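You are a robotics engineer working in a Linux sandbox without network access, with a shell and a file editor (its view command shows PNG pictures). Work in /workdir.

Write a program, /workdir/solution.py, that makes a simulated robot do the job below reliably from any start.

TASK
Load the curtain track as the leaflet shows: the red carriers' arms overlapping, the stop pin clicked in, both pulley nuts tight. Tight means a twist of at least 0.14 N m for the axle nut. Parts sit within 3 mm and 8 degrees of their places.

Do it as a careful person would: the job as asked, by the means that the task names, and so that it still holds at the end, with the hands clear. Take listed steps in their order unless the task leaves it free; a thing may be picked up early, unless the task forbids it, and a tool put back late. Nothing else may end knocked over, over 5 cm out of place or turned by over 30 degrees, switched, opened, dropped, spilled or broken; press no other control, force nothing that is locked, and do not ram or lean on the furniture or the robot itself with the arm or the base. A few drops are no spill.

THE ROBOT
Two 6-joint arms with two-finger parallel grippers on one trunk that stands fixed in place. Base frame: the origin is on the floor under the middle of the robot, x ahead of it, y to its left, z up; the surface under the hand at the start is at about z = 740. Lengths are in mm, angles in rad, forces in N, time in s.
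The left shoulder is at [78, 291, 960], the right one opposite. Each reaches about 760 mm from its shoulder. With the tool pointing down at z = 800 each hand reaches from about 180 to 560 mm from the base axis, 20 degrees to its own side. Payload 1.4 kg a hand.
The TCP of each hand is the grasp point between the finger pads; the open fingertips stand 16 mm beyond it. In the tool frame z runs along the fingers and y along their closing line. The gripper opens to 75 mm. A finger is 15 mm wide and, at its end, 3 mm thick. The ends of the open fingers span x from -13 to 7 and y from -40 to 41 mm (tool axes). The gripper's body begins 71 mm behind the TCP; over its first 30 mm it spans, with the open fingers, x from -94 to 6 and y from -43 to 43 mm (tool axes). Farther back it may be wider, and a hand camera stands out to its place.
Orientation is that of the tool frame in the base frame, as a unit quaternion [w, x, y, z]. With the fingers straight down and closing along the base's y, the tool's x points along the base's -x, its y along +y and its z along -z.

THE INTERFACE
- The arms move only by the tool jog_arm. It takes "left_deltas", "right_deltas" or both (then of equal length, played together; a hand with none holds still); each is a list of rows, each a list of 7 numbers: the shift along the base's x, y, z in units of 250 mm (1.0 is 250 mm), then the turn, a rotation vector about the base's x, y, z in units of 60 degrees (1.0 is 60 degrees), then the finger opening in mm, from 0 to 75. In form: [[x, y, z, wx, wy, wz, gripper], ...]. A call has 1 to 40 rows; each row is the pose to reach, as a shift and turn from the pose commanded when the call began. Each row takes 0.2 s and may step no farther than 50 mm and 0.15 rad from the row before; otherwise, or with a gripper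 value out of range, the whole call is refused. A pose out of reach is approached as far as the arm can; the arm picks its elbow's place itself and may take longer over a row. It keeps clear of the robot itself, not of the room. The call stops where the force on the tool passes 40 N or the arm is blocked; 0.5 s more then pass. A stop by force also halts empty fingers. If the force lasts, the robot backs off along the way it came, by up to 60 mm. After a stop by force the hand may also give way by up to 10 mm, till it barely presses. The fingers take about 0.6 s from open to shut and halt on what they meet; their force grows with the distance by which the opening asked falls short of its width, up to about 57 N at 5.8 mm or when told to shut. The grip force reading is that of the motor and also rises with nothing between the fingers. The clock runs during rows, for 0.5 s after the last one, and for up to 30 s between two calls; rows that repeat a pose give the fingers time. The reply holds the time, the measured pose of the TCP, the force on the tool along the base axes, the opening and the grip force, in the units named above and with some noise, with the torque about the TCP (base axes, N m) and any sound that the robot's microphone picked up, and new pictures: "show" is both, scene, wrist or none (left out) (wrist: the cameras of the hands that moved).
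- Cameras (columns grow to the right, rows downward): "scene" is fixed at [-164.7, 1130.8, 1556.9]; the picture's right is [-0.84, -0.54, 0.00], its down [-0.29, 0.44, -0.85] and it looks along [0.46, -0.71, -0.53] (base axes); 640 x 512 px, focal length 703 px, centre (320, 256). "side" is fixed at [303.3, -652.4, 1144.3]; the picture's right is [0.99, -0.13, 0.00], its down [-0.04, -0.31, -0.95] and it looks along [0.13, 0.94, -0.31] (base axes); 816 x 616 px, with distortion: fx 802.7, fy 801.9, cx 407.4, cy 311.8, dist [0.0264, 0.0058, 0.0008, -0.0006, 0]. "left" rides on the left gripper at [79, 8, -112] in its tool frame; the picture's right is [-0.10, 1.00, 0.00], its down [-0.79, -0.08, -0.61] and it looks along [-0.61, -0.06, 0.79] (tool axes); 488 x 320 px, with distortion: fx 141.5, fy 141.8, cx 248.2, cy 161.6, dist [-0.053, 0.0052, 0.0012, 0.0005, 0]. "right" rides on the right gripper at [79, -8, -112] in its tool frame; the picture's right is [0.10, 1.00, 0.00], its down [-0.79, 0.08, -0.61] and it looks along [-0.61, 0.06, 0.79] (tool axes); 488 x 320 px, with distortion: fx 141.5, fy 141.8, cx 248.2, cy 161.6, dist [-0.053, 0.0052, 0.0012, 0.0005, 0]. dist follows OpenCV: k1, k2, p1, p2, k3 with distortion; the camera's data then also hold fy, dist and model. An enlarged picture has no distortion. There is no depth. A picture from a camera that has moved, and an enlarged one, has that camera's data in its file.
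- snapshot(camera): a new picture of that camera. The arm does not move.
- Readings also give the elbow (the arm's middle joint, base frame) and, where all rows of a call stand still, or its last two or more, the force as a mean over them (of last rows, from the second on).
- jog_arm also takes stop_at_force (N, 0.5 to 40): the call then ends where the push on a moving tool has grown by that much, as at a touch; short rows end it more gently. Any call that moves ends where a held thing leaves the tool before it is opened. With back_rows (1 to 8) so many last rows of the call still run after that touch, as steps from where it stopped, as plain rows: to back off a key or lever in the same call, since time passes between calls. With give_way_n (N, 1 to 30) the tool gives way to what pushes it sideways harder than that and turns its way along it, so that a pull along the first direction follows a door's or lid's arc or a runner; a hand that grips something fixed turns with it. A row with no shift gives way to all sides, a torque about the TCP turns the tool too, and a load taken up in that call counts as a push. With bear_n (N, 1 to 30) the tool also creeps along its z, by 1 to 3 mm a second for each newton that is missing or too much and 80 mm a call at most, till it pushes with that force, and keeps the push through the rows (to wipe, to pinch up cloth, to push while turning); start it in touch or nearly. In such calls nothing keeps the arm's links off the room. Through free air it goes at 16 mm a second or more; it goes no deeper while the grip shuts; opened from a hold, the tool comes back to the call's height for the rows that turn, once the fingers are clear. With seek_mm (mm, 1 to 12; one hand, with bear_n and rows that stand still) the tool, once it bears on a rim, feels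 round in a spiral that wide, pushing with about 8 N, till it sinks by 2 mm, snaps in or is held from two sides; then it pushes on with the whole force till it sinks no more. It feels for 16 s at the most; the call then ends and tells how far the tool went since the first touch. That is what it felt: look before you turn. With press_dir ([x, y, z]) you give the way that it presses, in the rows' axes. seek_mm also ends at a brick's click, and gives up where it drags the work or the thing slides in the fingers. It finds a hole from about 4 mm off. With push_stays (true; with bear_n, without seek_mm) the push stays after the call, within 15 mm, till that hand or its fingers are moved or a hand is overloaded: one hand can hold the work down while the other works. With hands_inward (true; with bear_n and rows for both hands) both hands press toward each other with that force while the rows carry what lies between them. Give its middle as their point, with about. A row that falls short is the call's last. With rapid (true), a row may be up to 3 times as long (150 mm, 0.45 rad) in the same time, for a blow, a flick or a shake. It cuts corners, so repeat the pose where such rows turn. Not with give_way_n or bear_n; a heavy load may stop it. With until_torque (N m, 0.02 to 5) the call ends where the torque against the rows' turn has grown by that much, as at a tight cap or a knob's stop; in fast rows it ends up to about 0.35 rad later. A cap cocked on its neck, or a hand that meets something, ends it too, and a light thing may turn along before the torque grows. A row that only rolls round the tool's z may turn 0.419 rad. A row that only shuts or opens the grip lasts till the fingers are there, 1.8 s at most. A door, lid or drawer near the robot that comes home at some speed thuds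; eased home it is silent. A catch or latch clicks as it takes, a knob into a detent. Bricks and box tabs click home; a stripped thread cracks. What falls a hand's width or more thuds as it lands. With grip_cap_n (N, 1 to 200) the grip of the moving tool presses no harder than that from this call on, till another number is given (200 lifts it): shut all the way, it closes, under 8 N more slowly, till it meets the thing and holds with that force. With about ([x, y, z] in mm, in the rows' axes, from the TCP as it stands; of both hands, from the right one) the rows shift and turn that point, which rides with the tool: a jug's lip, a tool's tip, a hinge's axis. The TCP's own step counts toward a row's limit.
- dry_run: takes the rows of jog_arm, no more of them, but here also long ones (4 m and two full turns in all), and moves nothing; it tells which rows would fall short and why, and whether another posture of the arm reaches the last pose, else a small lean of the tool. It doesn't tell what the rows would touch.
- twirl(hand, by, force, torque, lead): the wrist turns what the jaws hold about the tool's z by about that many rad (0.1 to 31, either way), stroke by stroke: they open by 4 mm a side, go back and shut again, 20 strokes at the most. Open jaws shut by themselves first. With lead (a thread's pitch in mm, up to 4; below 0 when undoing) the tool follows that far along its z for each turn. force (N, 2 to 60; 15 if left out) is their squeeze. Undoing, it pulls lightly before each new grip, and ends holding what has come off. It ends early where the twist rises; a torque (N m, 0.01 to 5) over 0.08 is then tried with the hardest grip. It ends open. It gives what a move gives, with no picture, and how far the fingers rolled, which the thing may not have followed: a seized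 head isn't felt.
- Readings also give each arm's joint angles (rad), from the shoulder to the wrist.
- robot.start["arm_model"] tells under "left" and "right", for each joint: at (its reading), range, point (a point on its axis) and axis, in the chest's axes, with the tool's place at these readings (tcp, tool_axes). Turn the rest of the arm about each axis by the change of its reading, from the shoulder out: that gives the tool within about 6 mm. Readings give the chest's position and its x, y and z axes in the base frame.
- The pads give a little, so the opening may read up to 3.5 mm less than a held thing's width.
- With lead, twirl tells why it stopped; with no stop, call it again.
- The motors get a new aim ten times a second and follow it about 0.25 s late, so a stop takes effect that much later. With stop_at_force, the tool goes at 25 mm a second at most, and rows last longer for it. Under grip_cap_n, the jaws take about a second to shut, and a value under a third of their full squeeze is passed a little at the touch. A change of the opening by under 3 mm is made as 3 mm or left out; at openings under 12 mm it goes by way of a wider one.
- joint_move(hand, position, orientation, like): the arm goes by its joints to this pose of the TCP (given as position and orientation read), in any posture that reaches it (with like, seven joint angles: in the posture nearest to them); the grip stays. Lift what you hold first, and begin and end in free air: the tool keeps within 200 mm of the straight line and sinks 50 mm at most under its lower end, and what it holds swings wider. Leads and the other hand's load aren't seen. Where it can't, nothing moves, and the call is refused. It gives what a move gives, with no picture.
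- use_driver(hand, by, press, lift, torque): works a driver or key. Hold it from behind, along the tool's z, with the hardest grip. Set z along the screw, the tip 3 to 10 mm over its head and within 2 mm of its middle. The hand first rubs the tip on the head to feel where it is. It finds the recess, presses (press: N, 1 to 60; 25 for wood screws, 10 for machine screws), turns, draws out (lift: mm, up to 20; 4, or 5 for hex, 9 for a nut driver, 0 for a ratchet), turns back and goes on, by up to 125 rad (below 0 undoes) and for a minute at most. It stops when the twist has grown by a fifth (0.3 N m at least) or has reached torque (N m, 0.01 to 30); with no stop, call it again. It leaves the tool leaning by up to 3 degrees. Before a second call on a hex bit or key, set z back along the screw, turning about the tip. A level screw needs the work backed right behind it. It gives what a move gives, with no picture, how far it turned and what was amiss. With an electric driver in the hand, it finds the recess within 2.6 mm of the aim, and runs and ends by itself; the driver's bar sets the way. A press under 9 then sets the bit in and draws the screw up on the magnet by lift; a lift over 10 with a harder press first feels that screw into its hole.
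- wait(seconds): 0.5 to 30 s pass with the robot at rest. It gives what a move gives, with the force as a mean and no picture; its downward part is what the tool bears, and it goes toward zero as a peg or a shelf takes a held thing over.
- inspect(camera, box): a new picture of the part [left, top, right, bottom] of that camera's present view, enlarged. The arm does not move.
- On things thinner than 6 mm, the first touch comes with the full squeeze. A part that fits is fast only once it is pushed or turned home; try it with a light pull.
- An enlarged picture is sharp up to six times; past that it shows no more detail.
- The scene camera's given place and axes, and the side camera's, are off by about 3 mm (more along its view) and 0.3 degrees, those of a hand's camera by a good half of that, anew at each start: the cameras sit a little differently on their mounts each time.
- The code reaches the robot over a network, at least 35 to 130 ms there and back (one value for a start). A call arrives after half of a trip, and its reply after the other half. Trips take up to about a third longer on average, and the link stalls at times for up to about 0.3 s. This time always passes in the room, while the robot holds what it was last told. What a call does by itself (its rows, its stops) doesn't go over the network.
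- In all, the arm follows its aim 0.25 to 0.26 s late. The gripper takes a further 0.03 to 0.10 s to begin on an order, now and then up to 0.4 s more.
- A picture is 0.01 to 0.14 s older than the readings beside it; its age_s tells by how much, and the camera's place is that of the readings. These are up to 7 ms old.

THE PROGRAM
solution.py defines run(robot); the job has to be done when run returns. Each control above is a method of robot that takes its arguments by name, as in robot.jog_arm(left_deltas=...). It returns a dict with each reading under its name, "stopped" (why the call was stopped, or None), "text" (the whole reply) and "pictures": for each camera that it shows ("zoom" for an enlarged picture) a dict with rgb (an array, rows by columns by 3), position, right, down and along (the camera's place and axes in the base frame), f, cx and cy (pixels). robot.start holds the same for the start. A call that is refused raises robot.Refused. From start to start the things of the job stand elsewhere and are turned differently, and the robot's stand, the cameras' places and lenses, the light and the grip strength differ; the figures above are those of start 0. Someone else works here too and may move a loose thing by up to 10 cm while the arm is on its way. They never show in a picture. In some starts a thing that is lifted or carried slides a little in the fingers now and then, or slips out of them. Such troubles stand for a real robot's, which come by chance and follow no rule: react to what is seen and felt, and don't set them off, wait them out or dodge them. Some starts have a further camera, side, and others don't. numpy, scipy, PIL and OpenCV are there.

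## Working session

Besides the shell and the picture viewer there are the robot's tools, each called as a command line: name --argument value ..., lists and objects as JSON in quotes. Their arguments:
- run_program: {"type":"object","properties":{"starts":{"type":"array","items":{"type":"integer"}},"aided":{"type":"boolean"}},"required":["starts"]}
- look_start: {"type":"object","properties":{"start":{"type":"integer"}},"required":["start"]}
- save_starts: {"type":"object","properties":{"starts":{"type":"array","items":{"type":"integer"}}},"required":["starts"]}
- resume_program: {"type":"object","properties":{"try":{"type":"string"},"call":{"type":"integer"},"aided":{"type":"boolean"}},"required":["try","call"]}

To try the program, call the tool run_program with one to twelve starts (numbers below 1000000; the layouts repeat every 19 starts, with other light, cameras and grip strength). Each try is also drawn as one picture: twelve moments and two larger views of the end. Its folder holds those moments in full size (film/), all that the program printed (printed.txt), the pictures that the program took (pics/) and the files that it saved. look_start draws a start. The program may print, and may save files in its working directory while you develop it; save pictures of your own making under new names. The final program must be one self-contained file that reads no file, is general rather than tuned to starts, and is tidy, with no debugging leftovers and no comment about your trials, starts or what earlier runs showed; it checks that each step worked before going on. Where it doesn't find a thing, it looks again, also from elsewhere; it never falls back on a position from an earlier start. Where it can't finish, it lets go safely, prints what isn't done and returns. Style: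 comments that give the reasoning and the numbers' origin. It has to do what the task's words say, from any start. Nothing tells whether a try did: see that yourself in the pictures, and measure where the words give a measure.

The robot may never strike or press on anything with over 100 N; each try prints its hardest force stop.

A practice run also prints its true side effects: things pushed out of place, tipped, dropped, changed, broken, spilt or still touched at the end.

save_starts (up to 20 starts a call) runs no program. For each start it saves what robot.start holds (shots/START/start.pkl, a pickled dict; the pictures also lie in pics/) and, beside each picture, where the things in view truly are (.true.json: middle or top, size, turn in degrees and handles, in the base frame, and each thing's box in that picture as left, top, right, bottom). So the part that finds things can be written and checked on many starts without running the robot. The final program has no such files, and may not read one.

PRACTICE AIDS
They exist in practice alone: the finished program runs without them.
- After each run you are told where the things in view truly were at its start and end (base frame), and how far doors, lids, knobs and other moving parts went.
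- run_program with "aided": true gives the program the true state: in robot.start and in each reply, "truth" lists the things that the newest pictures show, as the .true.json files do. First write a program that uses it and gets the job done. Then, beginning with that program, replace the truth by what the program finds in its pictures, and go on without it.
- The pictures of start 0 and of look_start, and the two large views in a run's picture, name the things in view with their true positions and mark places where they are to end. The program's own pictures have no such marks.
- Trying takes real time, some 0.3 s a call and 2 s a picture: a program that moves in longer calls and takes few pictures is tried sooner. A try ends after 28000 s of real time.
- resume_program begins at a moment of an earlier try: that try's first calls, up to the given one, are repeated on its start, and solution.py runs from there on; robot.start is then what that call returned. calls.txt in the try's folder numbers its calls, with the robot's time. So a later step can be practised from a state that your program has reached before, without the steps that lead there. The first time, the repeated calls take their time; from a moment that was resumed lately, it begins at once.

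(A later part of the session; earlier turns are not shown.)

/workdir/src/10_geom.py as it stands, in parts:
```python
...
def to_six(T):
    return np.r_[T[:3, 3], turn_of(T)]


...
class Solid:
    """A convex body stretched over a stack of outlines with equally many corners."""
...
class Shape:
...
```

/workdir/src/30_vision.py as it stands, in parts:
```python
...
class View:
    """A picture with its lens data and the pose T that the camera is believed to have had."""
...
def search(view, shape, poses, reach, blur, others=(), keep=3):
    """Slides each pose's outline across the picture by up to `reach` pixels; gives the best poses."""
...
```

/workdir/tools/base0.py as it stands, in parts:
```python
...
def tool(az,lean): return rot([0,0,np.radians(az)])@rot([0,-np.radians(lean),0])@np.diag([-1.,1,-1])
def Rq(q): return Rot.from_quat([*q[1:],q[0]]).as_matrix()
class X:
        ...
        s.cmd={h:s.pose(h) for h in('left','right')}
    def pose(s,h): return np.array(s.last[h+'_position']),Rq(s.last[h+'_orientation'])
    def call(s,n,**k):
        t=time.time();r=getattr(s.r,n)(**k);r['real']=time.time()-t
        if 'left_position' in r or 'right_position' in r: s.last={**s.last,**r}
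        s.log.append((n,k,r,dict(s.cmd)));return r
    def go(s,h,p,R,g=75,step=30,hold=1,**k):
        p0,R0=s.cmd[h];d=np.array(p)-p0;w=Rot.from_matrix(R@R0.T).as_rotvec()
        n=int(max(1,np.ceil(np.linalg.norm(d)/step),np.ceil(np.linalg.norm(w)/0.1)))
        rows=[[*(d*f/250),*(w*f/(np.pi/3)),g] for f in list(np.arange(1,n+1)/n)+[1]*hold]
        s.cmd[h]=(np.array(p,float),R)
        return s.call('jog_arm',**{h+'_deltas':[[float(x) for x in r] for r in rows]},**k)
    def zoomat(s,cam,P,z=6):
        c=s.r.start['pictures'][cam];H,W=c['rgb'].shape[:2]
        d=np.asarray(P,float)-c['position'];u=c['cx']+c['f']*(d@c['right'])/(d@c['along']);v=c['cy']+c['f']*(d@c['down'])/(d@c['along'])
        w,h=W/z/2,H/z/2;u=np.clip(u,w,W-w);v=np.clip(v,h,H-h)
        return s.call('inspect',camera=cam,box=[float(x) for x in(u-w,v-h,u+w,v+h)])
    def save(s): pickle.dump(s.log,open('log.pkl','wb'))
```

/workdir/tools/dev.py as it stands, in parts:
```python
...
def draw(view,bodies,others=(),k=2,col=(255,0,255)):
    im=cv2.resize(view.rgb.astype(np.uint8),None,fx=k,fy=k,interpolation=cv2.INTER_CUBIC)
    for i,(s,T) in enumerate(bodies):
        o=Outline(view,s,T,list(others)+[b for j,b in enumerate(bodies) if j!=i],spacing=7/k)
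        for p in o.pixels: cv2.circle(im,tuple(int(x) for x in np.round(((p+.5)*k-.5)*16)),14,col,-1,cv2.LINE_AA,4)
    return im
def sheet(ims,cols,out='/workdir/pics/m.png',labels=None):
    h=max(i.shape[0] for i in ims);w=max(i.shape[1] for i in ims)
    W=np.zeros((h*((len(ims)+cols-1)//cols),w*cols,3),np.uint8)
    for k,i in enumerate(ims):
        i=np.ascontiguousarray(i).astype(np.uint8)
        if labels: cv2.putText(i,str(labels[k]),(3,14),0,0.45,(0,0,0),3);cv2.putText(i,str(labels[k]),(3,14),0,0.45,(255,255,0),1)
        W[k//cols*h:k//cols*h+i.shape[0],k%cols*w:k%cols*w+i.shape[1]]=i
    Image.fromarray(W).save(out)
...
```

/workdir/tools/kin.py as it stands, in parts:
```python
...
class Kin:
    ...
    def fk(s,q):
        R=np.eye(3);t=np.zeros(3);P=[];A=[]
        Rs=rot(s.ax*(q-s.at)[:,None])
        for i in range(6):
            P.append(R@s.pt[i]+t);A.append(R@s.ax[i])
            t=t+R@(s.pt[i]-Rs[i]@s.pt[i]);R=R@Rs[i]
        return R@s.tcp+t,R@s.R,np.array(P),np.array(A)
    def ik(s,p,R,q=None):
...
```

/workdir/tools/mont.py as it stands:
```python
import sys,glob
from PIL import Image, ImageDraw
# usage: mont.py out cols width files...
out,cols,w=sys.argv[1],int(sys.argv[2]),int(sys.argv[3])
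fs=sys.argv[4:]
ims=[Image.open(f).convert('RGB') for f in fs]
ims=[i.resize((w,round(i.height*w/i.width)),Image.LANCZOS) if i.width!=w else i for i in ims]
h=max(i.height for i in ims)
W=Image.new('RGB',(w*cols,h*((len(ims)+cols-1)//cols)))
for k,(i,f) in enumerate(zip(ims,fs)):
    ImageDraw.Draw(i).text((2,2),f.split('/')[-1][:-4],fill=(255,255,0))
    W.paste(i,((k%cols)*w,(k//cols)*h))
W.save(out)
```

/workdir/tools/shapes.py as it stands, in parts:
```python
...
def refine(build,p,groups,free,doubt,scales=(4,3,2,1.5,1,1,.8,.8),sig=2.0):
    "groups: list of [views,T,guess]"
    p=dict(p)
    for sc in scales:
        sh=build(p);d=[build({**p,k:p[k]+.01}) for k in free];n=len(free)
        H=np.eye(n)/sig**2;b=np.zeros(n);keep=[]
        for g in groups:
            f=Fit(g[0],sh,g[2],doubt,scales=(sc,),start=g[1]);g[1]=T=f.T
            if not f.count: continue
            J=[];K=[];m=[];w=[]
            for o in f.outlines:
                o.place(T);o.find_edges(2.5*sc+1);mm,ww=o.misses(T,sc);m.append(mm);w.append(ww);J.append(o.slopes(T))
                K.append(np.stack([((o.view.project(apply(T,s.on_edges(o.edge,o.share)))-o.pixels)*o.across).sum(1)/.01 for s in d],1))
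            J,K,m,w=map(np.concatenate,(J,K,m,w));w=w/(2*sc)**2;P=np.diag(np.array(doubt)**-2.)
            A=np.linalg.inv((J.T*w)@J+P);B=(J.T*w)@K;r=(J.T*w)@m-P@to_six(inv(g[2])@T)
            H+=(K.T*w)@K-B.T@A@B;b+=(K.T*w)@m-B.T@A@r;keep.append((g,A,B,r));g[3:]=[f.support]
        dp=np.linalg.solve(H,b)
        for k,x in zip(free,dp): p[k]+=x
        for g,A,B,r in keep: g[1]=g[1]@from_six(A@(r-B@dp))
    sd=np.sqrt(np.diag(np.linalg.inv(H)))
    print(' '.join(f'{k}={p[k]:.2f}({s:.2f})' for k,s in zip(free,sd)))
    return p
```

run_program --starts '[6]'

```text
start 6: the program ran to its end; ended at 27 s after 15 calls; force stops 0; side effects: none; picture: runs/006_start6/film.png
truly, at the start (base frame, mm): curtain glider middle [530.0, 226.0, 767.0], turned -87.0 degrees; curtain glider middle [422.0, 53.0, 767.0], turned -105.0 degrees; curtain glider middle [415.0, -14.0, 767.0], turned -81.0 degrees; curtain glider middle [421.0, -115.0, 767.0], turned -68.0 degrees; master carrier middle [476.0, 401.0, 767.0], turned -71.0 degrees; master carrier middle [402.0, 238.0, 767.0], turned 72.0 degrees; curtain glider middle [430.0, 130.0, 767.0], turned -113.0 degrees; curtain glider middle [489.0, 168.0, 767.0], turned -104.0 degrees; curtain glider middle [518.0, 81.0, 767.0], turned -88.0 degrees; curtain glider middle [522.0, -30.0, 767.0], turned -102.0 degrees; cord pulley middle [556.0, 454.0, 747.0], turned -54.0 degrees; cord pulley middle [436.0, 518.0, 747.0], turned -67.0 degrees; stop pin middle [602.0, -130.0, 763.0], turned -90.0 degrees; axle nut middle [384.0, 368.0, 747.0], turned 174.0 degrees; axle nut middle [387.0, 454.0, 747.0], turned 151.0 degrees
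truly, at the end (base frame, mm): curtain glider middle [530.0, 226.0, 767.0], turned -87.0 degrees; curtain glider middle [422.0, 53.0, 767.0], turned -105.0 degrees; curtain glider middle [415.0, -14.0, 767.0], turned -81.0 degrees; curtain glider middle [421.0, -115.0, 767.0], turned -68.0 degrees; master carrier middle [476.0, 401.0, 767.0], turned -71.0 degrees; master carrier middle [402.0, 238.0, 767.0], turned 72.0 degrees; curtain glider middle [430.0, 130.0, 767.0], turned -113.0 degrees; curtain glider middle [489.0, 168.0, 767.0], turned -104.0 degrees; curtain glider middle [518.0, 81.0, 767.0], turned -88.0 degrees; curtain glider middle [522.0, -30.0, 767.0], turned -102.0 degrees; cord pulley middle [556.0, 454.0, 747.0], turned -54.0 degrees; cord pulley middle [436.0, 518.0, 747.0], turned -67.0 degrees; stop pin middle [602.0, -130.0, 763.0], turned -90.0 degrees; axle nut middle [384.0, 368.0, 747.0], turned 174.0 degrees; axle nut middle [387.0, 454.0, 747.0], turned 151.0 degrees; curtain track leaflet middle [801.0, 109.0, 873.0], turned -69.0 degrees
```

```bash
cd /workdir; python3 tools/mont.py pics/m.png 3 640 $(ls runs/006_start6/pics/*zoom.png | tail -6)
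```

```text
(no output)
```

View /workdir/pics/m.png

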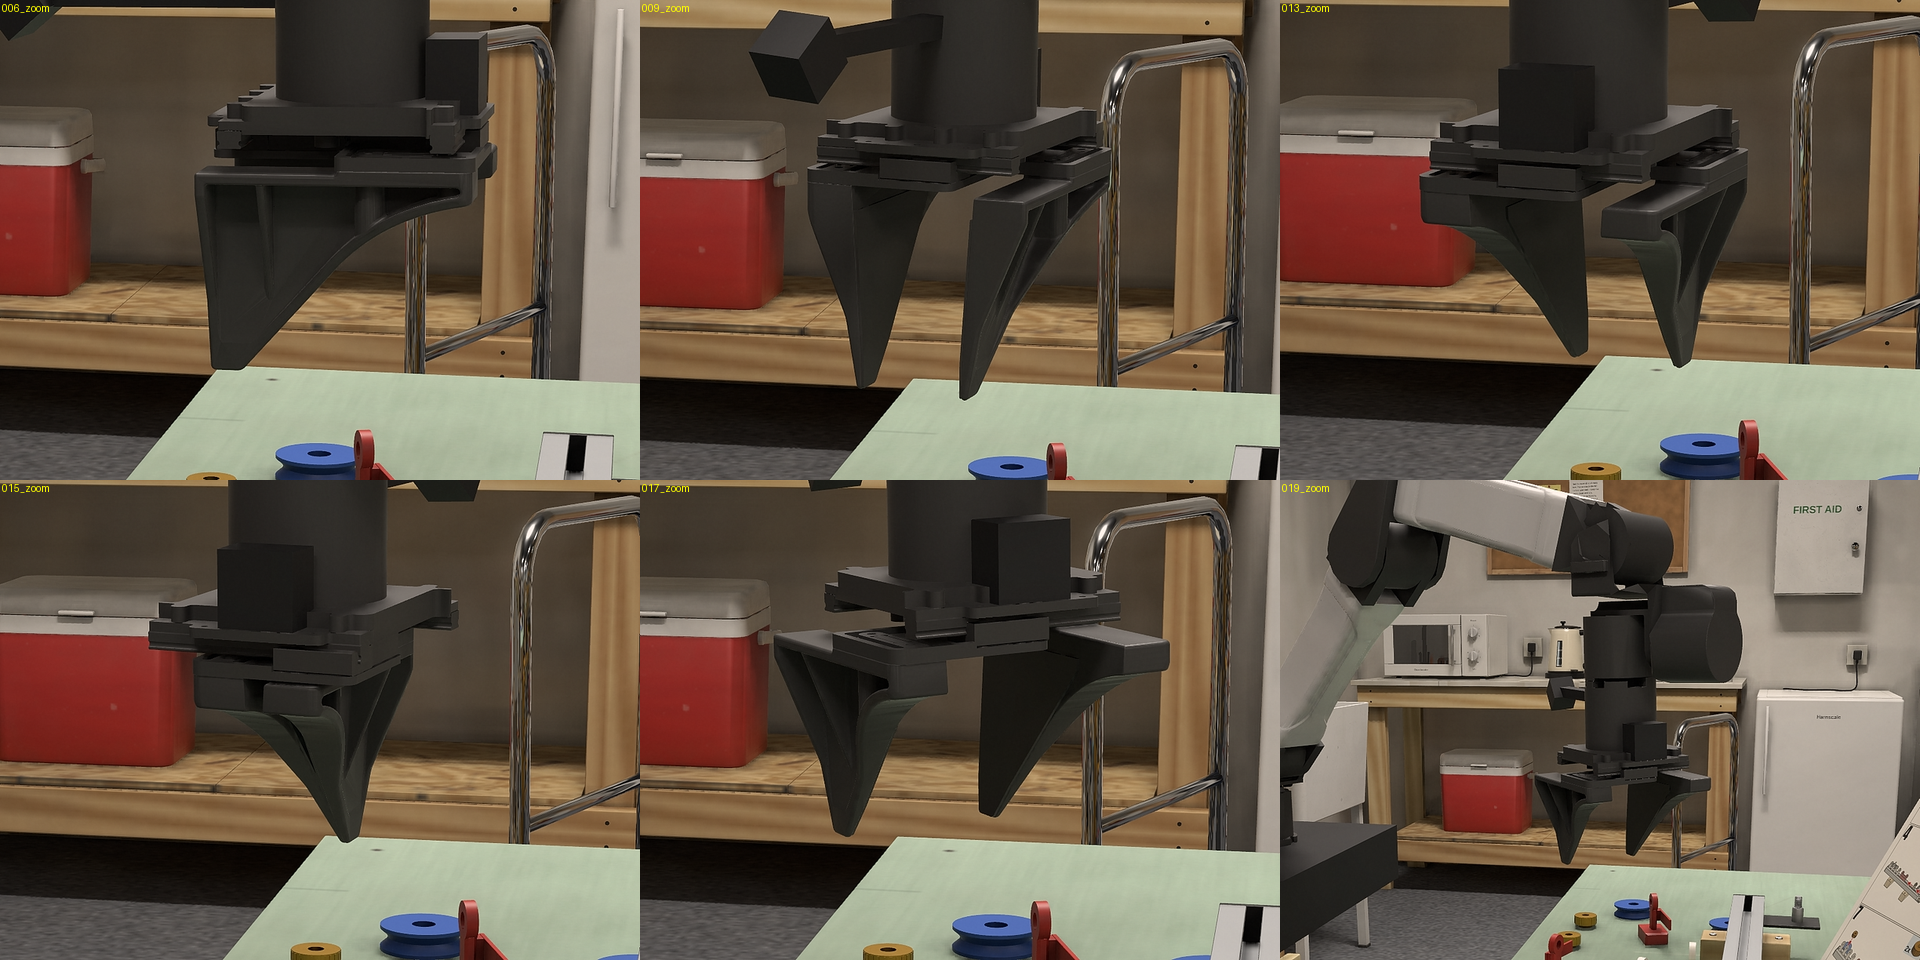

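```bash
cd /workdir; cat > /tmp/t.py <<'E'
import sys;sys.path.insert(0,'/workdir/tools')
import shapes
from shapes import *
from base0 import Rq
import inspect
src=inspect.getsource(refine).replace("sh=build(p);d=[build({**p,k:p[k]+.01}) for k in free];","").replace("            f=Fit(","            sh=build(p,g[0][0].g);d=[build({**p,k:p[k]+.01},g[0][0].g) for k in free]\n            f=Fit(").replace("g[2],doubt,","g[2],(doubt:=g[0][0].doubt),")
exec(src)
Z=[16,14.5,-4,-22,-44]
FP=dict(z0=16,z2=-4,z3=-22,z4=-40,n0=3,n1=4.3,n2=5.5,n3=6.5,n4=8,f0=-5,f1=-7,f2=-23,f3=-40,f4=-58,t0=2.2,t1=3,t2=7.5,t3=17,t4=23,i0=0,i2=.4,i3=1,i4=2,o2=0,o3=0,o4=0,u2=5,u3=8,u4=12)
def fingers(p,g):
    q=dict(p,z1=p['z0']-1.5,i1=p['i0'],o0=0,o1=0,u0=p['t0'],u1=p['t1']);S=[]
    for s in(-1,1):
        sec=[[(q[f'n{i}'],s*(g/2+q[f'i{i}']),q[f'z{i}']),(q[f'n{i}']+q[f'o{i}'],s*(g/2+q[f't{i}']),q[f'z{i}']),(q[f'f{i}'],s*(g/2+q[f'u{i}']),q[f'z{i}']),(q[f'f{i}'],s*(g/2+q[f'i{i}']),q[f'z{i}'])] for i in range(5)]
        S+=[Solid(sec[:3],9),Solid(sec[2:4],9),Solid(sec[3:],9)]
    return Shape(S)
groups=[]
for run,cam in [('006_start6','side'),('005_start6',0),('005_start13',0),('005_start3',0)]:
    L=pickle.load(open(f'runs/{run}/log.pkl','rb'))
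    for i,(n,k,r,cmd) in enumerate(L):
        if n=='inspect' and (cam or k['box']==[166,115,330,223]) and L[i-1][0]=='jog_arm':
            h='left' if cam else k['camera'];pr=L[i-1][2];T=pose(pr[h+'_position']);T[:3,:3]=Rq(pr[h+'_orientation'])
            v=View(r['pictures']['zoom']);v.g=pr[h+'_opening'];v.doubt=[6,6,6,.02,.02,.04] if cam else [1.5,1.5,1.5,.003,.003,.003]
            if not cam and v.g==75: print(h,to_six(inv(T)@v.T)*[1,1,1,1000,1000,1000])
            if cam: T=T@pose(turn=np.array([-1,.3,2.7])*DEG)
            sh=fingers(FP,v.g);T1=search(v,sh,[T],40 if cam else 16,2)[0]
            groups.append([[v],T1,T])
p=refine(fingers,FP,groups,list(FP),None,scales=(4,3,3,2,2,1.5,1,1),sig=1)
for g in groups[6:]: print(g[0][0].g,(inv(g[2])@g[1])[:3,3],round(g[3],2),end=' | ' if g[0][0].g>1 else '\n')
sheet([draw(groups[a][0][0],[(fingers(p,groups[a][0][0].g),groups[a][1])],k=1.3)[260:680,150:790] for a in (1,2,5)]+[draw(groups[a][0][0],[(fingers(p,groups[a][0][0].g),groups[a][1])],k=1.3) for a in (6,16,21)],3)
E
python3 /tmp/t.py
```

```text
left [  77.8     7.41 -112.29 -496.37 -547.47 1602.88]
right [  78.85   -7.71 -112.57 -533.52 -484.15 1416.43]
z0=13.48(0.36) z2=-4.42(0.46) z3=-23.69(0.36) z4=-41.85(0.30) n0=3.32(0.74) n1=6.64(0.28) n2=6.57(0.28) n3=6.70(0.29) n4=7.90(0.43) f0=-4.47(0.66) f1=-6.01(0.36) f2=-20.12(0.42) f3=-36.87(0.38) f4=-52.46(0.35) t0=2.60(0.86) t1=2.16(0.74) t2=6.29(1.00) t3=15.77(0.46) t4=22.79(0.14) i0=-0.23(0.06) i2=-0.08(0.05) i3=1.08(0.05) i4=1.86(0.04) o2=-0.59(1.00) o3=0.03(0.59) o4=0.98(0.43) u2=5.69(0.67) u3=8.47(0.84) u4=11.57(0.63)
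75.0 [-0.22 -1.25 -0.36] 0.45 | 50.0 [ 0.27 -1.48 -0.77] 0.5 | 25.0 [ 1.14 -1.39 -1.33] 0.45 | 0.0 [ 0.2  -2.21 -0.13] 0.23
75.0 [-1.55 -0.34  1.42] 0.44 | 50.0 [-1.21 -0.25  0.69] 0.5 | 25.0 [ 0.05 -0.09 -0.66] 0.41 | 0.0 [-0.5   0.29 -0.64] 0.23
74.9 [ 0.47  0.97 -0.76] 0.43 | 49.9 [ 0.65  1.14 -0.52] 0.41 | 25.0 [ 1.52  1.32 -1.31] 0.42 | 0.0 [-1.76  0.26 -1.6 ] 0.3
74.9 [ 0.21 -1.51  0.7 ] 0.44 | 49.9 [ 0.54 -1.3  -0.11] 0.49 | 25.0 [ 1.27 -1.55 -0.48] 0.37 | 0.0 [-0.75 -0.69 -0.77] 0.24
75.1 [-1.96 -0.49  2.83] 0.44 | 50.0 [-1.26 -0.54  2.26] 0.5 | 25.1 [-0.53 -0.38  0.57] 0.44 | 0.0 [ 0.08 -1.15 -0.42] 0.24
75.1 [ 1.18  0.51 -0.39] 0.46 | 50.0 [ 1.78  0.3  -0.59] 0.5 | 25.1 [2.24 0.2  0.95] 0.41 | 0.0 [1.19 0.85 1.68] 0.34
```

View /workdir/pics/m.png

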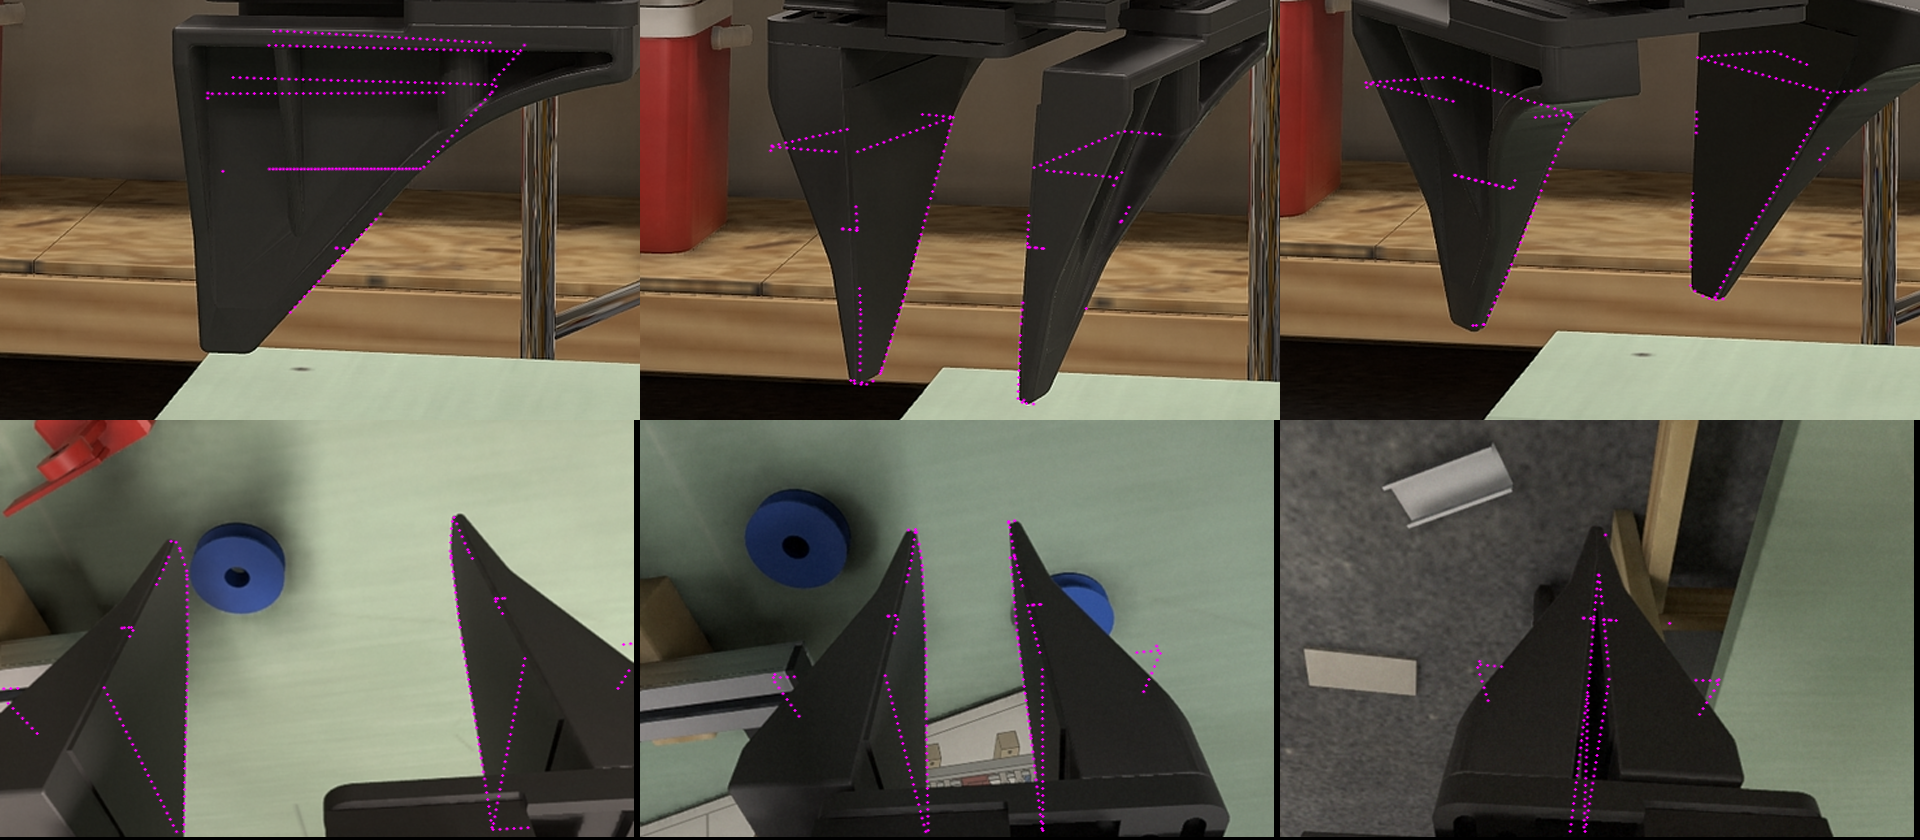

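```bash
cd /workdir; python3 - <<'E'
import re
s=open('/tmp/t.py').read()
a=s.index("FP=dict");b=s.index("groups=[]")
s=s[:a]+'''FP=dict(z0=14.5,z2=-6,z3=-28,n0=4,n1=5.5,n2=6.5,n3=7,n4=8.5,f0=-4.5,f1=-6.5,f2=-22,f3=-41,f4=-58,t0=2.2,t1=3,t2=7,t3=17,t4=25,i0=-0.1,i2=.1,i3=1,i4=2,k=.1)
def fingers(p,g):
    q=dict(p,z1=p['z0']-1.2,i1=p['i0'],z4=-45);S=[]
    for s in(-1,1):
        sec=[[(q[f'n{i}'],s*(g/2+q[f'i{i}']),q[f'z{i}']),(q[f'n{i}'],s*(g/2+q[f't{i}']),q[f'z{i}']),(q[f'f{i}'],s*(g/2+q[f't{i}']-q['k']*(q[f'n{i}']-q[f'f{i}'])),q[f'z{i}']),(q[f'f{i}'],s*(g/2+q[f'i{i}']),q[f'z{i}'])] for i in range(5)]
        S+=[Solid(sec[:3],9),Solid(sec[2:4],9),Solid(sec[3:],9,crisp=False)]
    return Shape(S)
'''+s[b:]
s=s.replace("scales=(4,3,3,2,2,1.5,1,1),sig=1","scales=(5,5,4,4,3,3,2,2,1.5,1,1),sig=1")
open('/tmp/t.py','w').write(s)
E
python3 /tmp/t.py; cp /tmp/t.py tools/fitfinger.py
```

```text
left [  77.8     7.41 -112.29 -496.37 -547.47 1602.88]
right [  78.85   -7.71 -112.57 -533.52 -484.15 1416.43]
z0=13.03(0.38) z2=-12.29(0.42) z3=-28.10(0.44) n0=3.90(0.67) n1=6.47(0.27) n2=6.24(0.27) n3=6.27(0.28) n4=8.50(1.00) f0=-4.00(0.58) f1=-6.46(0.31) f2=-28.01(0.38) f3=-42.14(0.44) f4=-58.00(1.00) t0=2.28(0.35) t1=2.49(0.08) t2=6.81(0.10) t3=13.12(0.16) t4=25.00(1.00) i0=-0.31(0.06) i2=0.47(0.05) i3=1.58(0.06) i4=2.00(1.00) k=-0.00(0.00)
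75.0 [ 0.03 -1.25 -0.12] 0.84 | 50.0 [ 0.43 -1.51 -0.24] 0.91 | 25.0 [ 0.93 -1.43 -1.06] 0.91 | 0.0 [-1.18 -1.79 -0.35] 0.62
75.0 [-1.38 -0.31  1.34] 0.87 | 50.0 [-1.14 -0.23  0.8 ] 0.88 | 25.0 [-0.3  -0.02 -0.18] 0.87 | 0.0 [-1.76 -0.17 -0.57] 0.54
74.9 [ 0.64  0.96 -0.77] 0.82 | 49.9 [ 0.49  1.07 -1.  ] 0.82 | 25.0 [ 1.33  1.31 -1.34] 0.88 | 0.0 [-1.48  0.69 -0.51] 0.57
74.9 [ 0.38 -1.49  0.73] 0.87 | 49.9 [ 0.67 -1.26  0.2 ] 0.9 | 25.0 [ 1.04 -1.5  -0.13] 0.77 | 0.0 [-0.68 -1.11  0.11] 0.51
75.1 [-1.75 -0.53  2.84] 0.8 | 50.0 [-1.18 -0.59  2.32] 0.88 | 25.1 [-0.81 -0.47  1.43] 0.9 | 0.0 [-1.19 -0.6  -0.19] 0.53
75.1 [ 1.33  0.54 -0.6 ] 0.91 | 50.0 [ 1.76  0.3  -1.05] 0.94 | 25.1 [ 2.08  0.17 -1.26] 0.88 | 0.0 [-0.7   0.58  0.04] 0.7
```

View /workdir/pics/m.png

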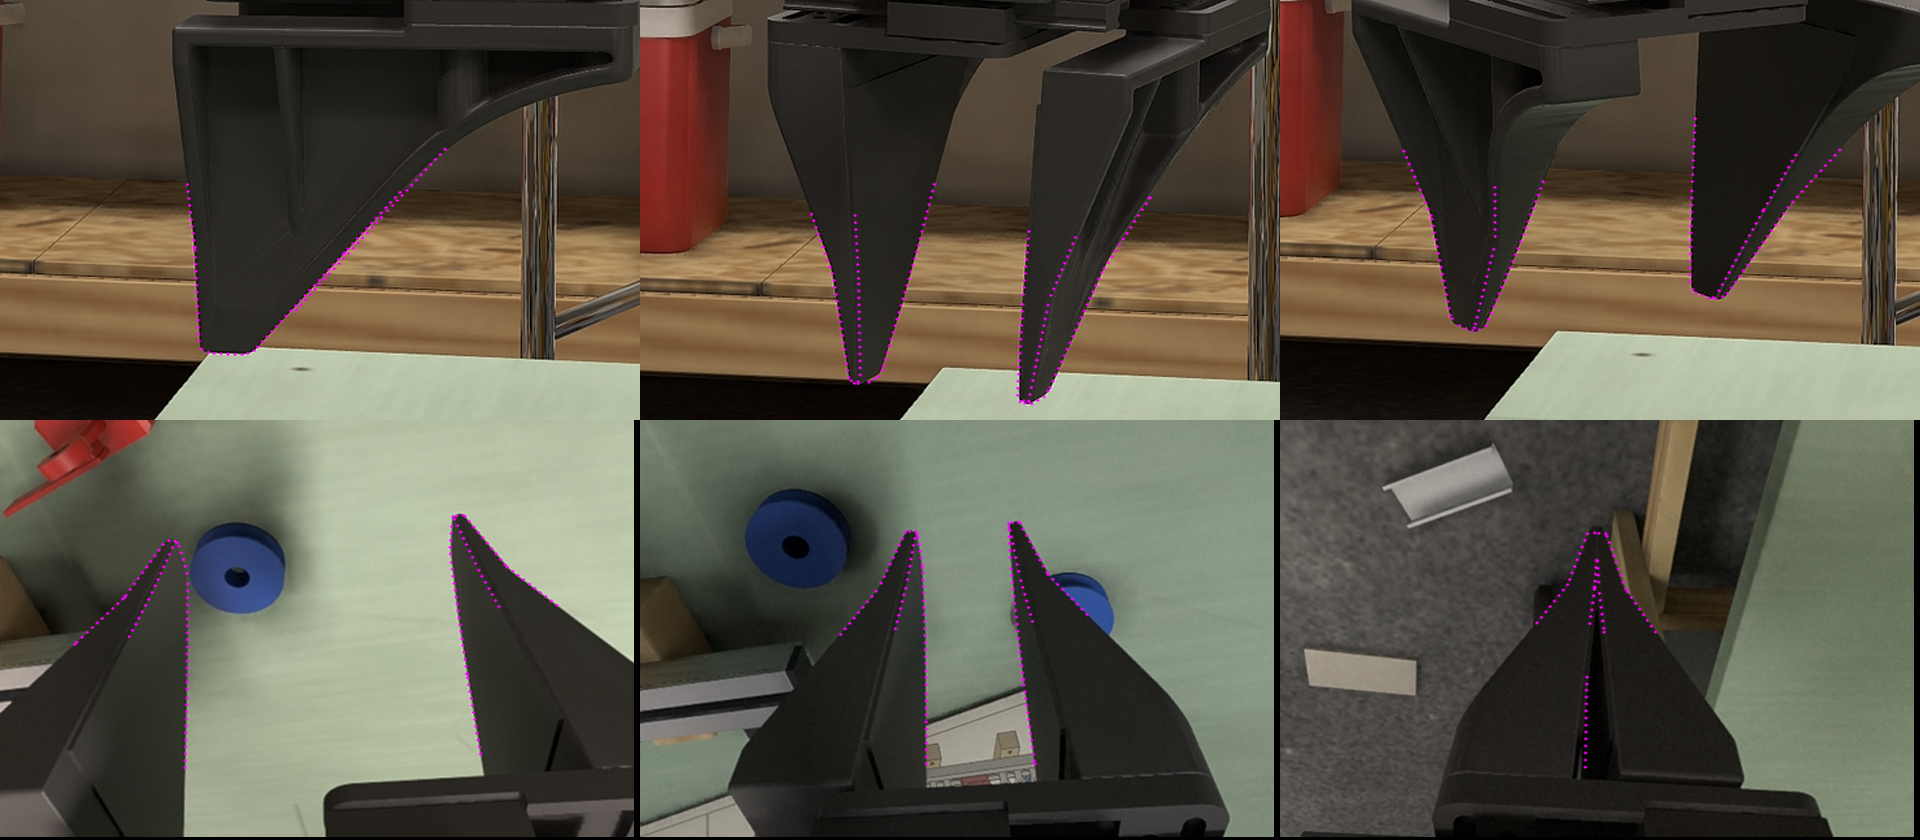

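```bash
cd /workdir; (cat tools/base0.py; sed -n '/^class Kin/,/^def tool/p' tools/kin.py | head -n -1; cat <<'E'
def goq(x,K,qs,g=40,**k):
    p0,R0=x.cmd['left'];rows=[]
    for q in qs:
        p,R,_,_=K.fk(q);rows.append([float(v) for v in(*((p-p0)/250),*(Rot.from_matrix(R@R0.T).as_rotvec()/(np.pi/3)),g)])
    x.cmd['left']=(p,R)
    return x.call('jog_arm',left_deltas=rows,**k)
def run(robot):
    x=X(robot);K=Kin(robot.start['arm_model']['left']);rng=np.random.default_rng(0)
    try:
        x.go('right',(300,-450,980),tool(0,0))
        p=np.array([576,25,880.]);R=tool(0,38)
        x.go('left',p,R,g=40)
        q0,_=K.ik(p,R)
        for j in range(6):
            st=[2,5,5,4,2,2][j]*1e-3
            for k in [*range(1,11),*range(9,-11,-1),*range(-9,1)]:
                goq(x,K,[q0+np.eye(6)[j]*k*st])
        x.call('wait',seconds=1)
        amp=np.array([8,30,30,25,12,12])*1e-3
        for mode in range(3):
          for t in range(10):
            q=q0+rng.normal(0,.02,6)
            goq(x,K,[q,q])
            if mode==0: goq(x,K,[q+amp*a for a in(1,1,-.85,-.85,.7,.7,-.6,-.6,.5,.5,-.4,-.4,.3,-.3,.15,0)])
            if mode==1: goq(x,K,[q]*15)
            if mode==2: goq(x,K,[q]*4,g=10)
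        x.go('left',(520,580,800),tool(0,35),g=0)
        for z in [*range(775,700,-5),*range(705,780,10)]:
            x.go('left',(520,580,z),tool(0,35),g=0,hold=2,show='wrist' if z in(730,735) else 'none')
        x.go('left',(520,580,850),tool(0,35),g=0)
    finally: x.save()
E
) > solution.py
```

```text
(no output)
```

run_program --starts '[6]'

```text
start 6: the program crashed; ended at 215 s after 245 calls; force stops 0; side effects: none; picture: runs/007_start6/film.png
truly, at the start (base frame, mm): curtain glider middle [530.0, 226.0, 767.0], turned -87.0 degrees; curtain glider middle [422.0, 53.0, 767.0], turned -105.0 degrees; curtain glider middle [415.0, -14.0, 767.0], turned -81.0 degrees; curtain glider middle [421.0, -115.0, 767.0], turned -68.0 degrees; master carrier middle [476.0, 401.0, 767.0], turned -71.0 degrees; master carrier middle [402.0, 238.0, 767.0], turned 72.0 degrees; curtain glider middle [430.0, 130.0, 767.0], turned -113.0 degrees; curtain glider middle [489.0, 168.0, 767.0], turned -104.0 degrees; curtain glider middle [518.0, 81.0, 767.0], turned -88.0 degrees; curtain glider middle [522.0, -30.0, 767.0], turned -102.0 degrees; cord pulley middle [556.0, 454.0, 747.0], turned -54.0 degrees; cord pulley middle [436.0, 518.0, 747.0], turned -67.0 degrees; stop pin middle [602.0, -130.0, 763.0], turned -90.0 degrees; axle nut middle [384.0, 368.0, 747.0], turned 174.0 degrees; axle nut middle [387.0, 454.0, 747.0], turned 151.0 degrees
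truly, at the end (base frame, mm): curtain glider middle [530.0, 226.0, 767.0], turned -87.0 degrees; curtain glider middle [422.0, 53.0, 767.0], turned -105.0 degrees; curtain glider middle [415.0, -14.0, 767.0], turned -81.0 degrees; curtain glider middle [421.0, -115.0, 767.0], turned -68.0 degrees; master carrier middle [476.0, 401.0, 767.0], turned -71.0 degrees; master carrier middle [402.0, 238.0, 767.0], turned 72.0 degrees; curtain glider middle [430.0, 130.0, 767.0], turned -113.0 degrees; curtain glider middle [489.0, 168.0, 767.0], turned -104.0 degrees; curtain glider middle [518.0, 81.0, 767.0], turned -88.0 degrees; curtain glider middle [522.0, -30.0, 767.0], turned -102.0 degrees; cord pulley middle [556.0, 454.0, 747.0], turned -54.0 degrees; cord pulley middle [436.0, 518.0, 747.0], turned -67.0 degrees; stop pin middle [602.0, -130.0, 763.0], turned -90.0 degrees; axle nut middle [384.0, 368.0, 747.0], turned 174.0 degrees; axle nut middle [387.0, 454.0, 747.0], turned 151.0 degrees; curtain track leaflet middle [801.0, 109.0, 873.0], turned -69.0 degrees
Traceback (most recent call last):
  File "solution.py", line 74, in run
    if mode==0: goq(x,K,[q+amp*a for a in(1,1,-.85,-.85,.7,.7,-.6,-.6,.5,.5,-.4,-.4,.3,-.3,.15,0)])
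                ~~~^^^^^^^^^^^^^^^^^^^^^^^^^^^^^^^^^^^^^^^^^^^^^^^^^^^^^^^^^^^^^^^^^^^^^^^^^^^^^^^^
  File "solution.py", line 56, in goq
    return x.call('jog_arm',left_deltas=rows,**k)
           ~~~~~~^^^^^^^^^^^^^^^^^^^^^^^^^^^^^^^^
  File "solution.py", line 12, in call
    t=time.time();r=getattr(s.r,n)(**k);r['real']=time.time()-t
                    ~~~~~~~~~~~~~~^^^^^
Refused: row 3 steps farther than a row can; nothing moved
```

```bash
cd /workdir; cat > /tmp/t.py <<'E'
import sys;sys.path.insert(0,'tools')
from base0 import *
from kin import Kin
np.set_printoptions(precision=1,suppress=True,linewidth=220)
L=pickle.load(open('runs/007_start6/log.pkl','rb'))
K=Kin(L[0][2]['arm_model']['left'])
def st(i):
    n,k,r,cmd=L[i]
    q=np.array(r['left_joint angles'])[K.use]
    qc,e=K.ik(*cmd['left'],q);return q,qc,np.array(r['left_position']),cmd['left'][0],r
f=lambda v:' '.join(f'{x:.0f}' for x in v)
for j in range(6):
    S=[st(3+40*j+k) for k in range(-1,40)]
    print(j,'q ',f([(s[0][j]-S[0][1][j])*1000 for s in S]))
    print(j,'lag',f([(s[1][j]-s[0][j])*1000 for s in S]),'| others',f(np.ptp([s[0] for s in S],0)*1000))
for m in range(3):
    for t in range(10 if m==0 else 5):
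        a=st(244+m*20+2*t);b=st(245+m*20+2*t)
        print(m,f((a[1]-a[0])*1000),'|',f((b[1]-b[0])*1000),a[2]-a[3],b[2]-b[3])
for i in range(305,len(L),1):
    q,qc,p,pc,r=st(i);_,_,P,A=K.fk(q);J=np.r_[np.cross(A,p-P).T/1000,A.T]
    print(pc[2],p,r['left_contact_force'],r['left_wrist_torque'],f((qc-q)*1000),np.round(J.T@np.r_[r['left_contact_force'],r['left_wrist_torque']],2),r['stopped'])
E
python3 /tmp/t.py | sed 's/  */ /g'
```

```text
0 q -4 -4 -4 -0 3 3 7 9 10 12 14 14 14 12 14 10 9 9 9 7 5 3 2 -2 -4 -5 -7 -11 -12 -12 -14 -14 -14 -14 -11 -11 -11 -9 -9 -9 -5
0 lag 4 6 8 6 5 7 5 5 6 6 6 4 2 2 -2 0 -1 -3 -5 -5 -5 -5 -6 -4 -4 -5 -5 -3 -4 -6 -6 -4 -2 0 -1 1 3 3 5 7 5 | others 28 9 12 18 4 9
1 q -13 -13 -13 -5 4 6 6 15 23 23 32 32 32 32 32 30 30 30 30 20 20 13 11 4 -1 -3 -11 -11 -24 -24 -32 -31 -29 -29 -31 -31 -29 -29 -29 -27 -22
1 lag 13 18 23 20 16 19 24 20 17 22 18 13 8 3 -2 -5 -10 -15 -20 -15 -20 -18 -21 -19 -19 -22 -19 -24 -16 -21 -18 -14 -11 -6 1 6 9 14 19 22 22 | others 5 64 16 14 5 0
2 q 9 9 14 16 25 25 25 34 35 46 49 48 48 39 35 35 30 18 13 13 13 6 2 0 -15 -19 -19 -22 -31 -48 -50 -47 -34 -29 -29 -29 -10 -10 -10 2 2
2 lag -9 -4 -4 -1 -5 -0 5 1 5 -1 1 -3 -8 -4 -5 -10 -10 -3 -3 -8 -13 -11 -12 -15 -5 -6 -11 -13 -9 3 -0 2 -6 -6 -1 4 -10 -5 -0 -7 -2 | others 2 16 99 10 2 0
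3 q -3 -3 1 1 13 15 15 27 27 27 32 37 37 27 25 25 18 18 9 8 1 2 1 -10 -10 -10 -20 -20 -36 -36 -43 -48 -41 -38 -36 -36 -22 -20 -22 -6 -6
3 lag 3 7 7 11 3 5 9 1 5 9 8 -1 -5 1 -1 -5 -2 -6 -1 -4 -1 -6 -9 -2 -6 -10 -4 -8 4 -0 3 12 9 10 12 16 6 8 14 2 6 | others 2 3 23 85 0 2
4 q 0 0 0 0 3 3 3 3 5 5 10 10 10 10 10 10 10 10 10 3 3 3 3 0 0 -4 -4 -4 -7 -11 -11 -11 -11 -12 -11 -11 -11 -11 -7 -7 -7
4 lag -0 2 4 6 5 7 9 11 11 13 10 8 6 4 2 -0 -2 -4 -6 -1 -3 -5 -7 -6 -8 -6 -8 -10 -9 -7 -9 -7 -5 -2 -1 1 3 5 3 5 7 | others 2 1 2 1 22 2
5 q -0 -0 -0 6 6 6 6 7 7 7 7 7 7 7 7 7 7 7 7 7 7 2 2 2 2 -1 -1 -3 -5 -8 -8 -10 -10 -10 -8 -8 -10 -10 -10 -5 -5
5 lag 0 2 4 0 2 4 6 7 9 11 13 11 9 7 5 3 1 -1 -3 -5 -7 -4 -6 -8 -10 -9 -11 -11 -11 -10 -12 -8 -6 -4 -4 -2 2 4 6 3 5 | others 2 0 9 10 5 17Traceback (most recent call last):
  File "/tmp/t.py", line 18, in <module>
    a=st(244+m*20+2*t);b=st(245+m*20+2*t)
                         ~~^^^^^^^^^^^^^^
  File "/tmp/t.py", line 8, in st
    n,k,r,cmd=L[i]
              ~^^^
IndexError: list index out of range
```

```bash
cd /workdir; python3 - <<'E'
s=open('solution.py').read()
s=s.replace("for j in range(6):\n            st","for j in range(0):\n            st").replace("amp=np.array([8,30,30,25,12,12])","amp=np.array([8,26,-22,-15,12,12])")
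open('solution.py','w').write(s)
s=open('/tmp/t.py').read()
s=s.replace("for j in range(6)","for j in range(0)").replace("244+","4+").replace("245+","5+").replace("305","65").replace("007_","008_")
open('/tmp/t.py','w').write(s)
E
```

```text
(no output)
```

run_program --starts '[6]'

```text
start 6: the program crashed; ended at 116 s after 52 calls; force stops 0; side effects: none; picture: runs/008_start6/film.png
truly, at the start (base frame, mm): curtain glider middle [530.0, 226.0, 767.0], turned -87.0 degrees; curtain glider middle [422.0, 53.0, 767.0], turned -105.0 degrees; curtain glider middle [415.0, -14.0, 767.0], turned -81.0 degrees; curtain glider middle [421.0, -115.0, 767.0], turned -68.0 degrees; master carrier middle [476.0, 401.0, 767.0], turned -71.0 degrees; master carrier middle [402.0, 238.0, 767.0], turned 72.0 degrees; curtain glider middle [430.0, 130.0, 767.0], turned -113.0 degrees; curtain glider middle [489.0, 168.0, 767.0], turned -104.0 degrees; curtain glider middle [518.0, 81.0, 767.0], turned -88.0 degrees; curtain glider middle [522.0, -30.0, 767.0], turned -102.0 degrees; cord pulley middle [556.0, 454.0, 747.0], turned -54.0 degrees; cord pulley middle [436.0, 518.0, 747.0], turned -67.0 degrees; stop pin middle [602.0, -130.0, 763.0], turned -90.0 degrees; axle nut middle [384.0, 368.0, 747.0], turned 174.0 degrees; axle nut middle [387.0, 454.0, 747.0], turned 151.0 degrees
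truly, at the end (base frame, mm): curtain glider middle [530.0, 226.0, 767.0], turned -87.0 degrees; curtain glider middle [422.0, 53.0, 767.0], turned -105.0 degrees; curtain glider middle [415.0, -14.0, 767.0], turned -81.0 degrees; curtain glider middle [421.0, -115.0, 767.0], turned -68.0 degrees; master carrier middle [476.0, 401.0, 767.0], turned -71.0 degrees; master carrier middle [402.0, 238.0, 767.0], turned 72.0 degrees; curtain glider middle [430.0, 130.0, 767.0], turned -113.0 degrees; curtain glider middle [489.0, 168.0, 767.0], turned -104.0 degrees; curtain glider middle [518.0, 81.0, 767.0], turned -88.0 degrees; curtain glider middle [522.0, -30.0, 767.0], turned -102.0 degrees; cord pulley middle [556.0, 454.0, 747.0], turned -54.0 degrees; cord pulley middle [436.0, 518.0, 747.0], turned -67.0 degrees; stop pin middle [602.0, -130.0, 763.0], turned -90.0 degrees; axle nut middle [384.0, 368.0, 747.0], turned 174.0 degrees; axle nut middle [387.0, 454.0, 747.0], turned 151.0 degrees; curtain track leaflet middle [801.0, 109.0, 873.0], turned -69.0 degrees
Traceback (most recent call last):
  File "solution.py", line 73, in run
    goq(x,K,[q,q])
    ~~~^^^^^^^^^^^
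  File "solution.py", line 56, in goq
    return x.call('jog_arm',left_deltas=rows,**k)
           ~~~~~~^^^^^^^^^^^^^^^^^^^^^^^^^^^^^^^^
  File "solution.py", line 12, in call
    t=time.time();r=getattr(s.r,n)(**k);r['real']=time.time()-t
                    ~~~~~~~~~~~~~~^^^^^
Refused: row 1 steps farther than a row can; nothing moved
```

```bash
cd /workdir; python3 /tmp/t.py | sed 's/  */ /g'
```

```text
0 7 10 -1 15 1 11 | -0 -9 -1 -2 -2 -1 [4.7 1.2 7.1] [-1.6 1.1 -6.1]
0 5 11 -20 -3 -2 -8 | -2 -1 -4 1 1 -1 [-2.5 4.8 -1.1] [-1.1 0.1 -2.6]
0 -0 -25 -10 4 3 -5 | -0 -4 -5 -2 1 -3 [ -3.5 1.1 -17.5] [-2. 0.2 -4.8]
0 4 18 5 9 -2 5 | -0 -3 0 -3 0 -2 [ 5.1 -0.2 12.4] [-0.9 -0. -1.5]
0 4 -18 -12 -4 4 -4 | 1 3 -9 7 2 1 [ -3.3 4.2 -15.4] [-0.1 0.5 -0.8]
0 -4 -6 5 14 8 1 | -2 -4 -5 5 1 0 [ 1.3 -5.4 0.2] [-1.3 -0.8 -3.8]
0 3 -2 -6 19 -3 10 | 1 -4 -5 1 2 1 [ 2.8 1. -1.6] [-1. 0.6 -3.1]
0 6 14 -9 -7 12 7 | 1 0 -4 1 -4 -2 [-1.3 3.7 3.9] [ 0.1 1.3 -0.3]
0 5 11 -4 3 -9 -7 | 0 -1 -4 5 -2 0 [2.5 3.7 5.3] [ 0.4 0.5 -0.8]
0 -6 -19 -1 6 -6 -12 | -2 2 -12 5 2 1 [ -1.8 -1.7 -10.4] [-2.2 -0.8 -2.2]
1 6 -21 7 -7 10 5 | 6 -21 7 -7 10 7 [ -0.8 3.4 -11.1] [ -0.8 3.4 -11.2]
1 3 25 -20 -1 3 7 | 3 25 -20 -1 3 7 [-1.7 2.8 7.2] [-1.8 2.6 7. ]
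1 -4 -12 -6 12 -2 10 | -4 -12 -6 12 -2 10 [-0.5 -1.2 -7.3] [-0.4 -1.2 -7.3]
1 -1 18 -17 18 4 -6 | -1 18 -17 19 4 -6 [ 1.3 -1.9 6.2] [ 1.2 -1.9 6. ]
1 -0 -8 2 6 -1 13 | -2 -8 2 6 -1 11 [ 0.6 -0.6 -3. ] [ 0.5 -0.7 -3.3]
2 7 18 -12 3 -3 -5 | 6 13 -10 3 -3 -5 [1.8 4.1 6.6] [1.4 4. 4.1]
2 -7 3 -6 6 -7 4 | -7 3 -4 3 -7 4 [-1.2 -2.3 0.1] [-1.3 -2.3 0.5]
2 10 18 -10 24 7 5 | 6 18 -10 24 5 5 [6.3 1.9 9.3] [ 5. -0.2 9.3]
2 -3 15 -2 11 -2 -3 | -3 11 -0 0 -2 -5 [ 2.2 -3.1 8.5] [ 0.4 -1.8 6.2]Traceback (most recent call last):
  File "/tmp/t.py", line 18, in <module>
    a=st(4+m*20+2*t);b=st(5+m*20+2*t)
  File "/tmp/t.py", line 8, in st
    n,k,r,cmd=L[i]
              ~^^^
IndexError: list index out of range
```

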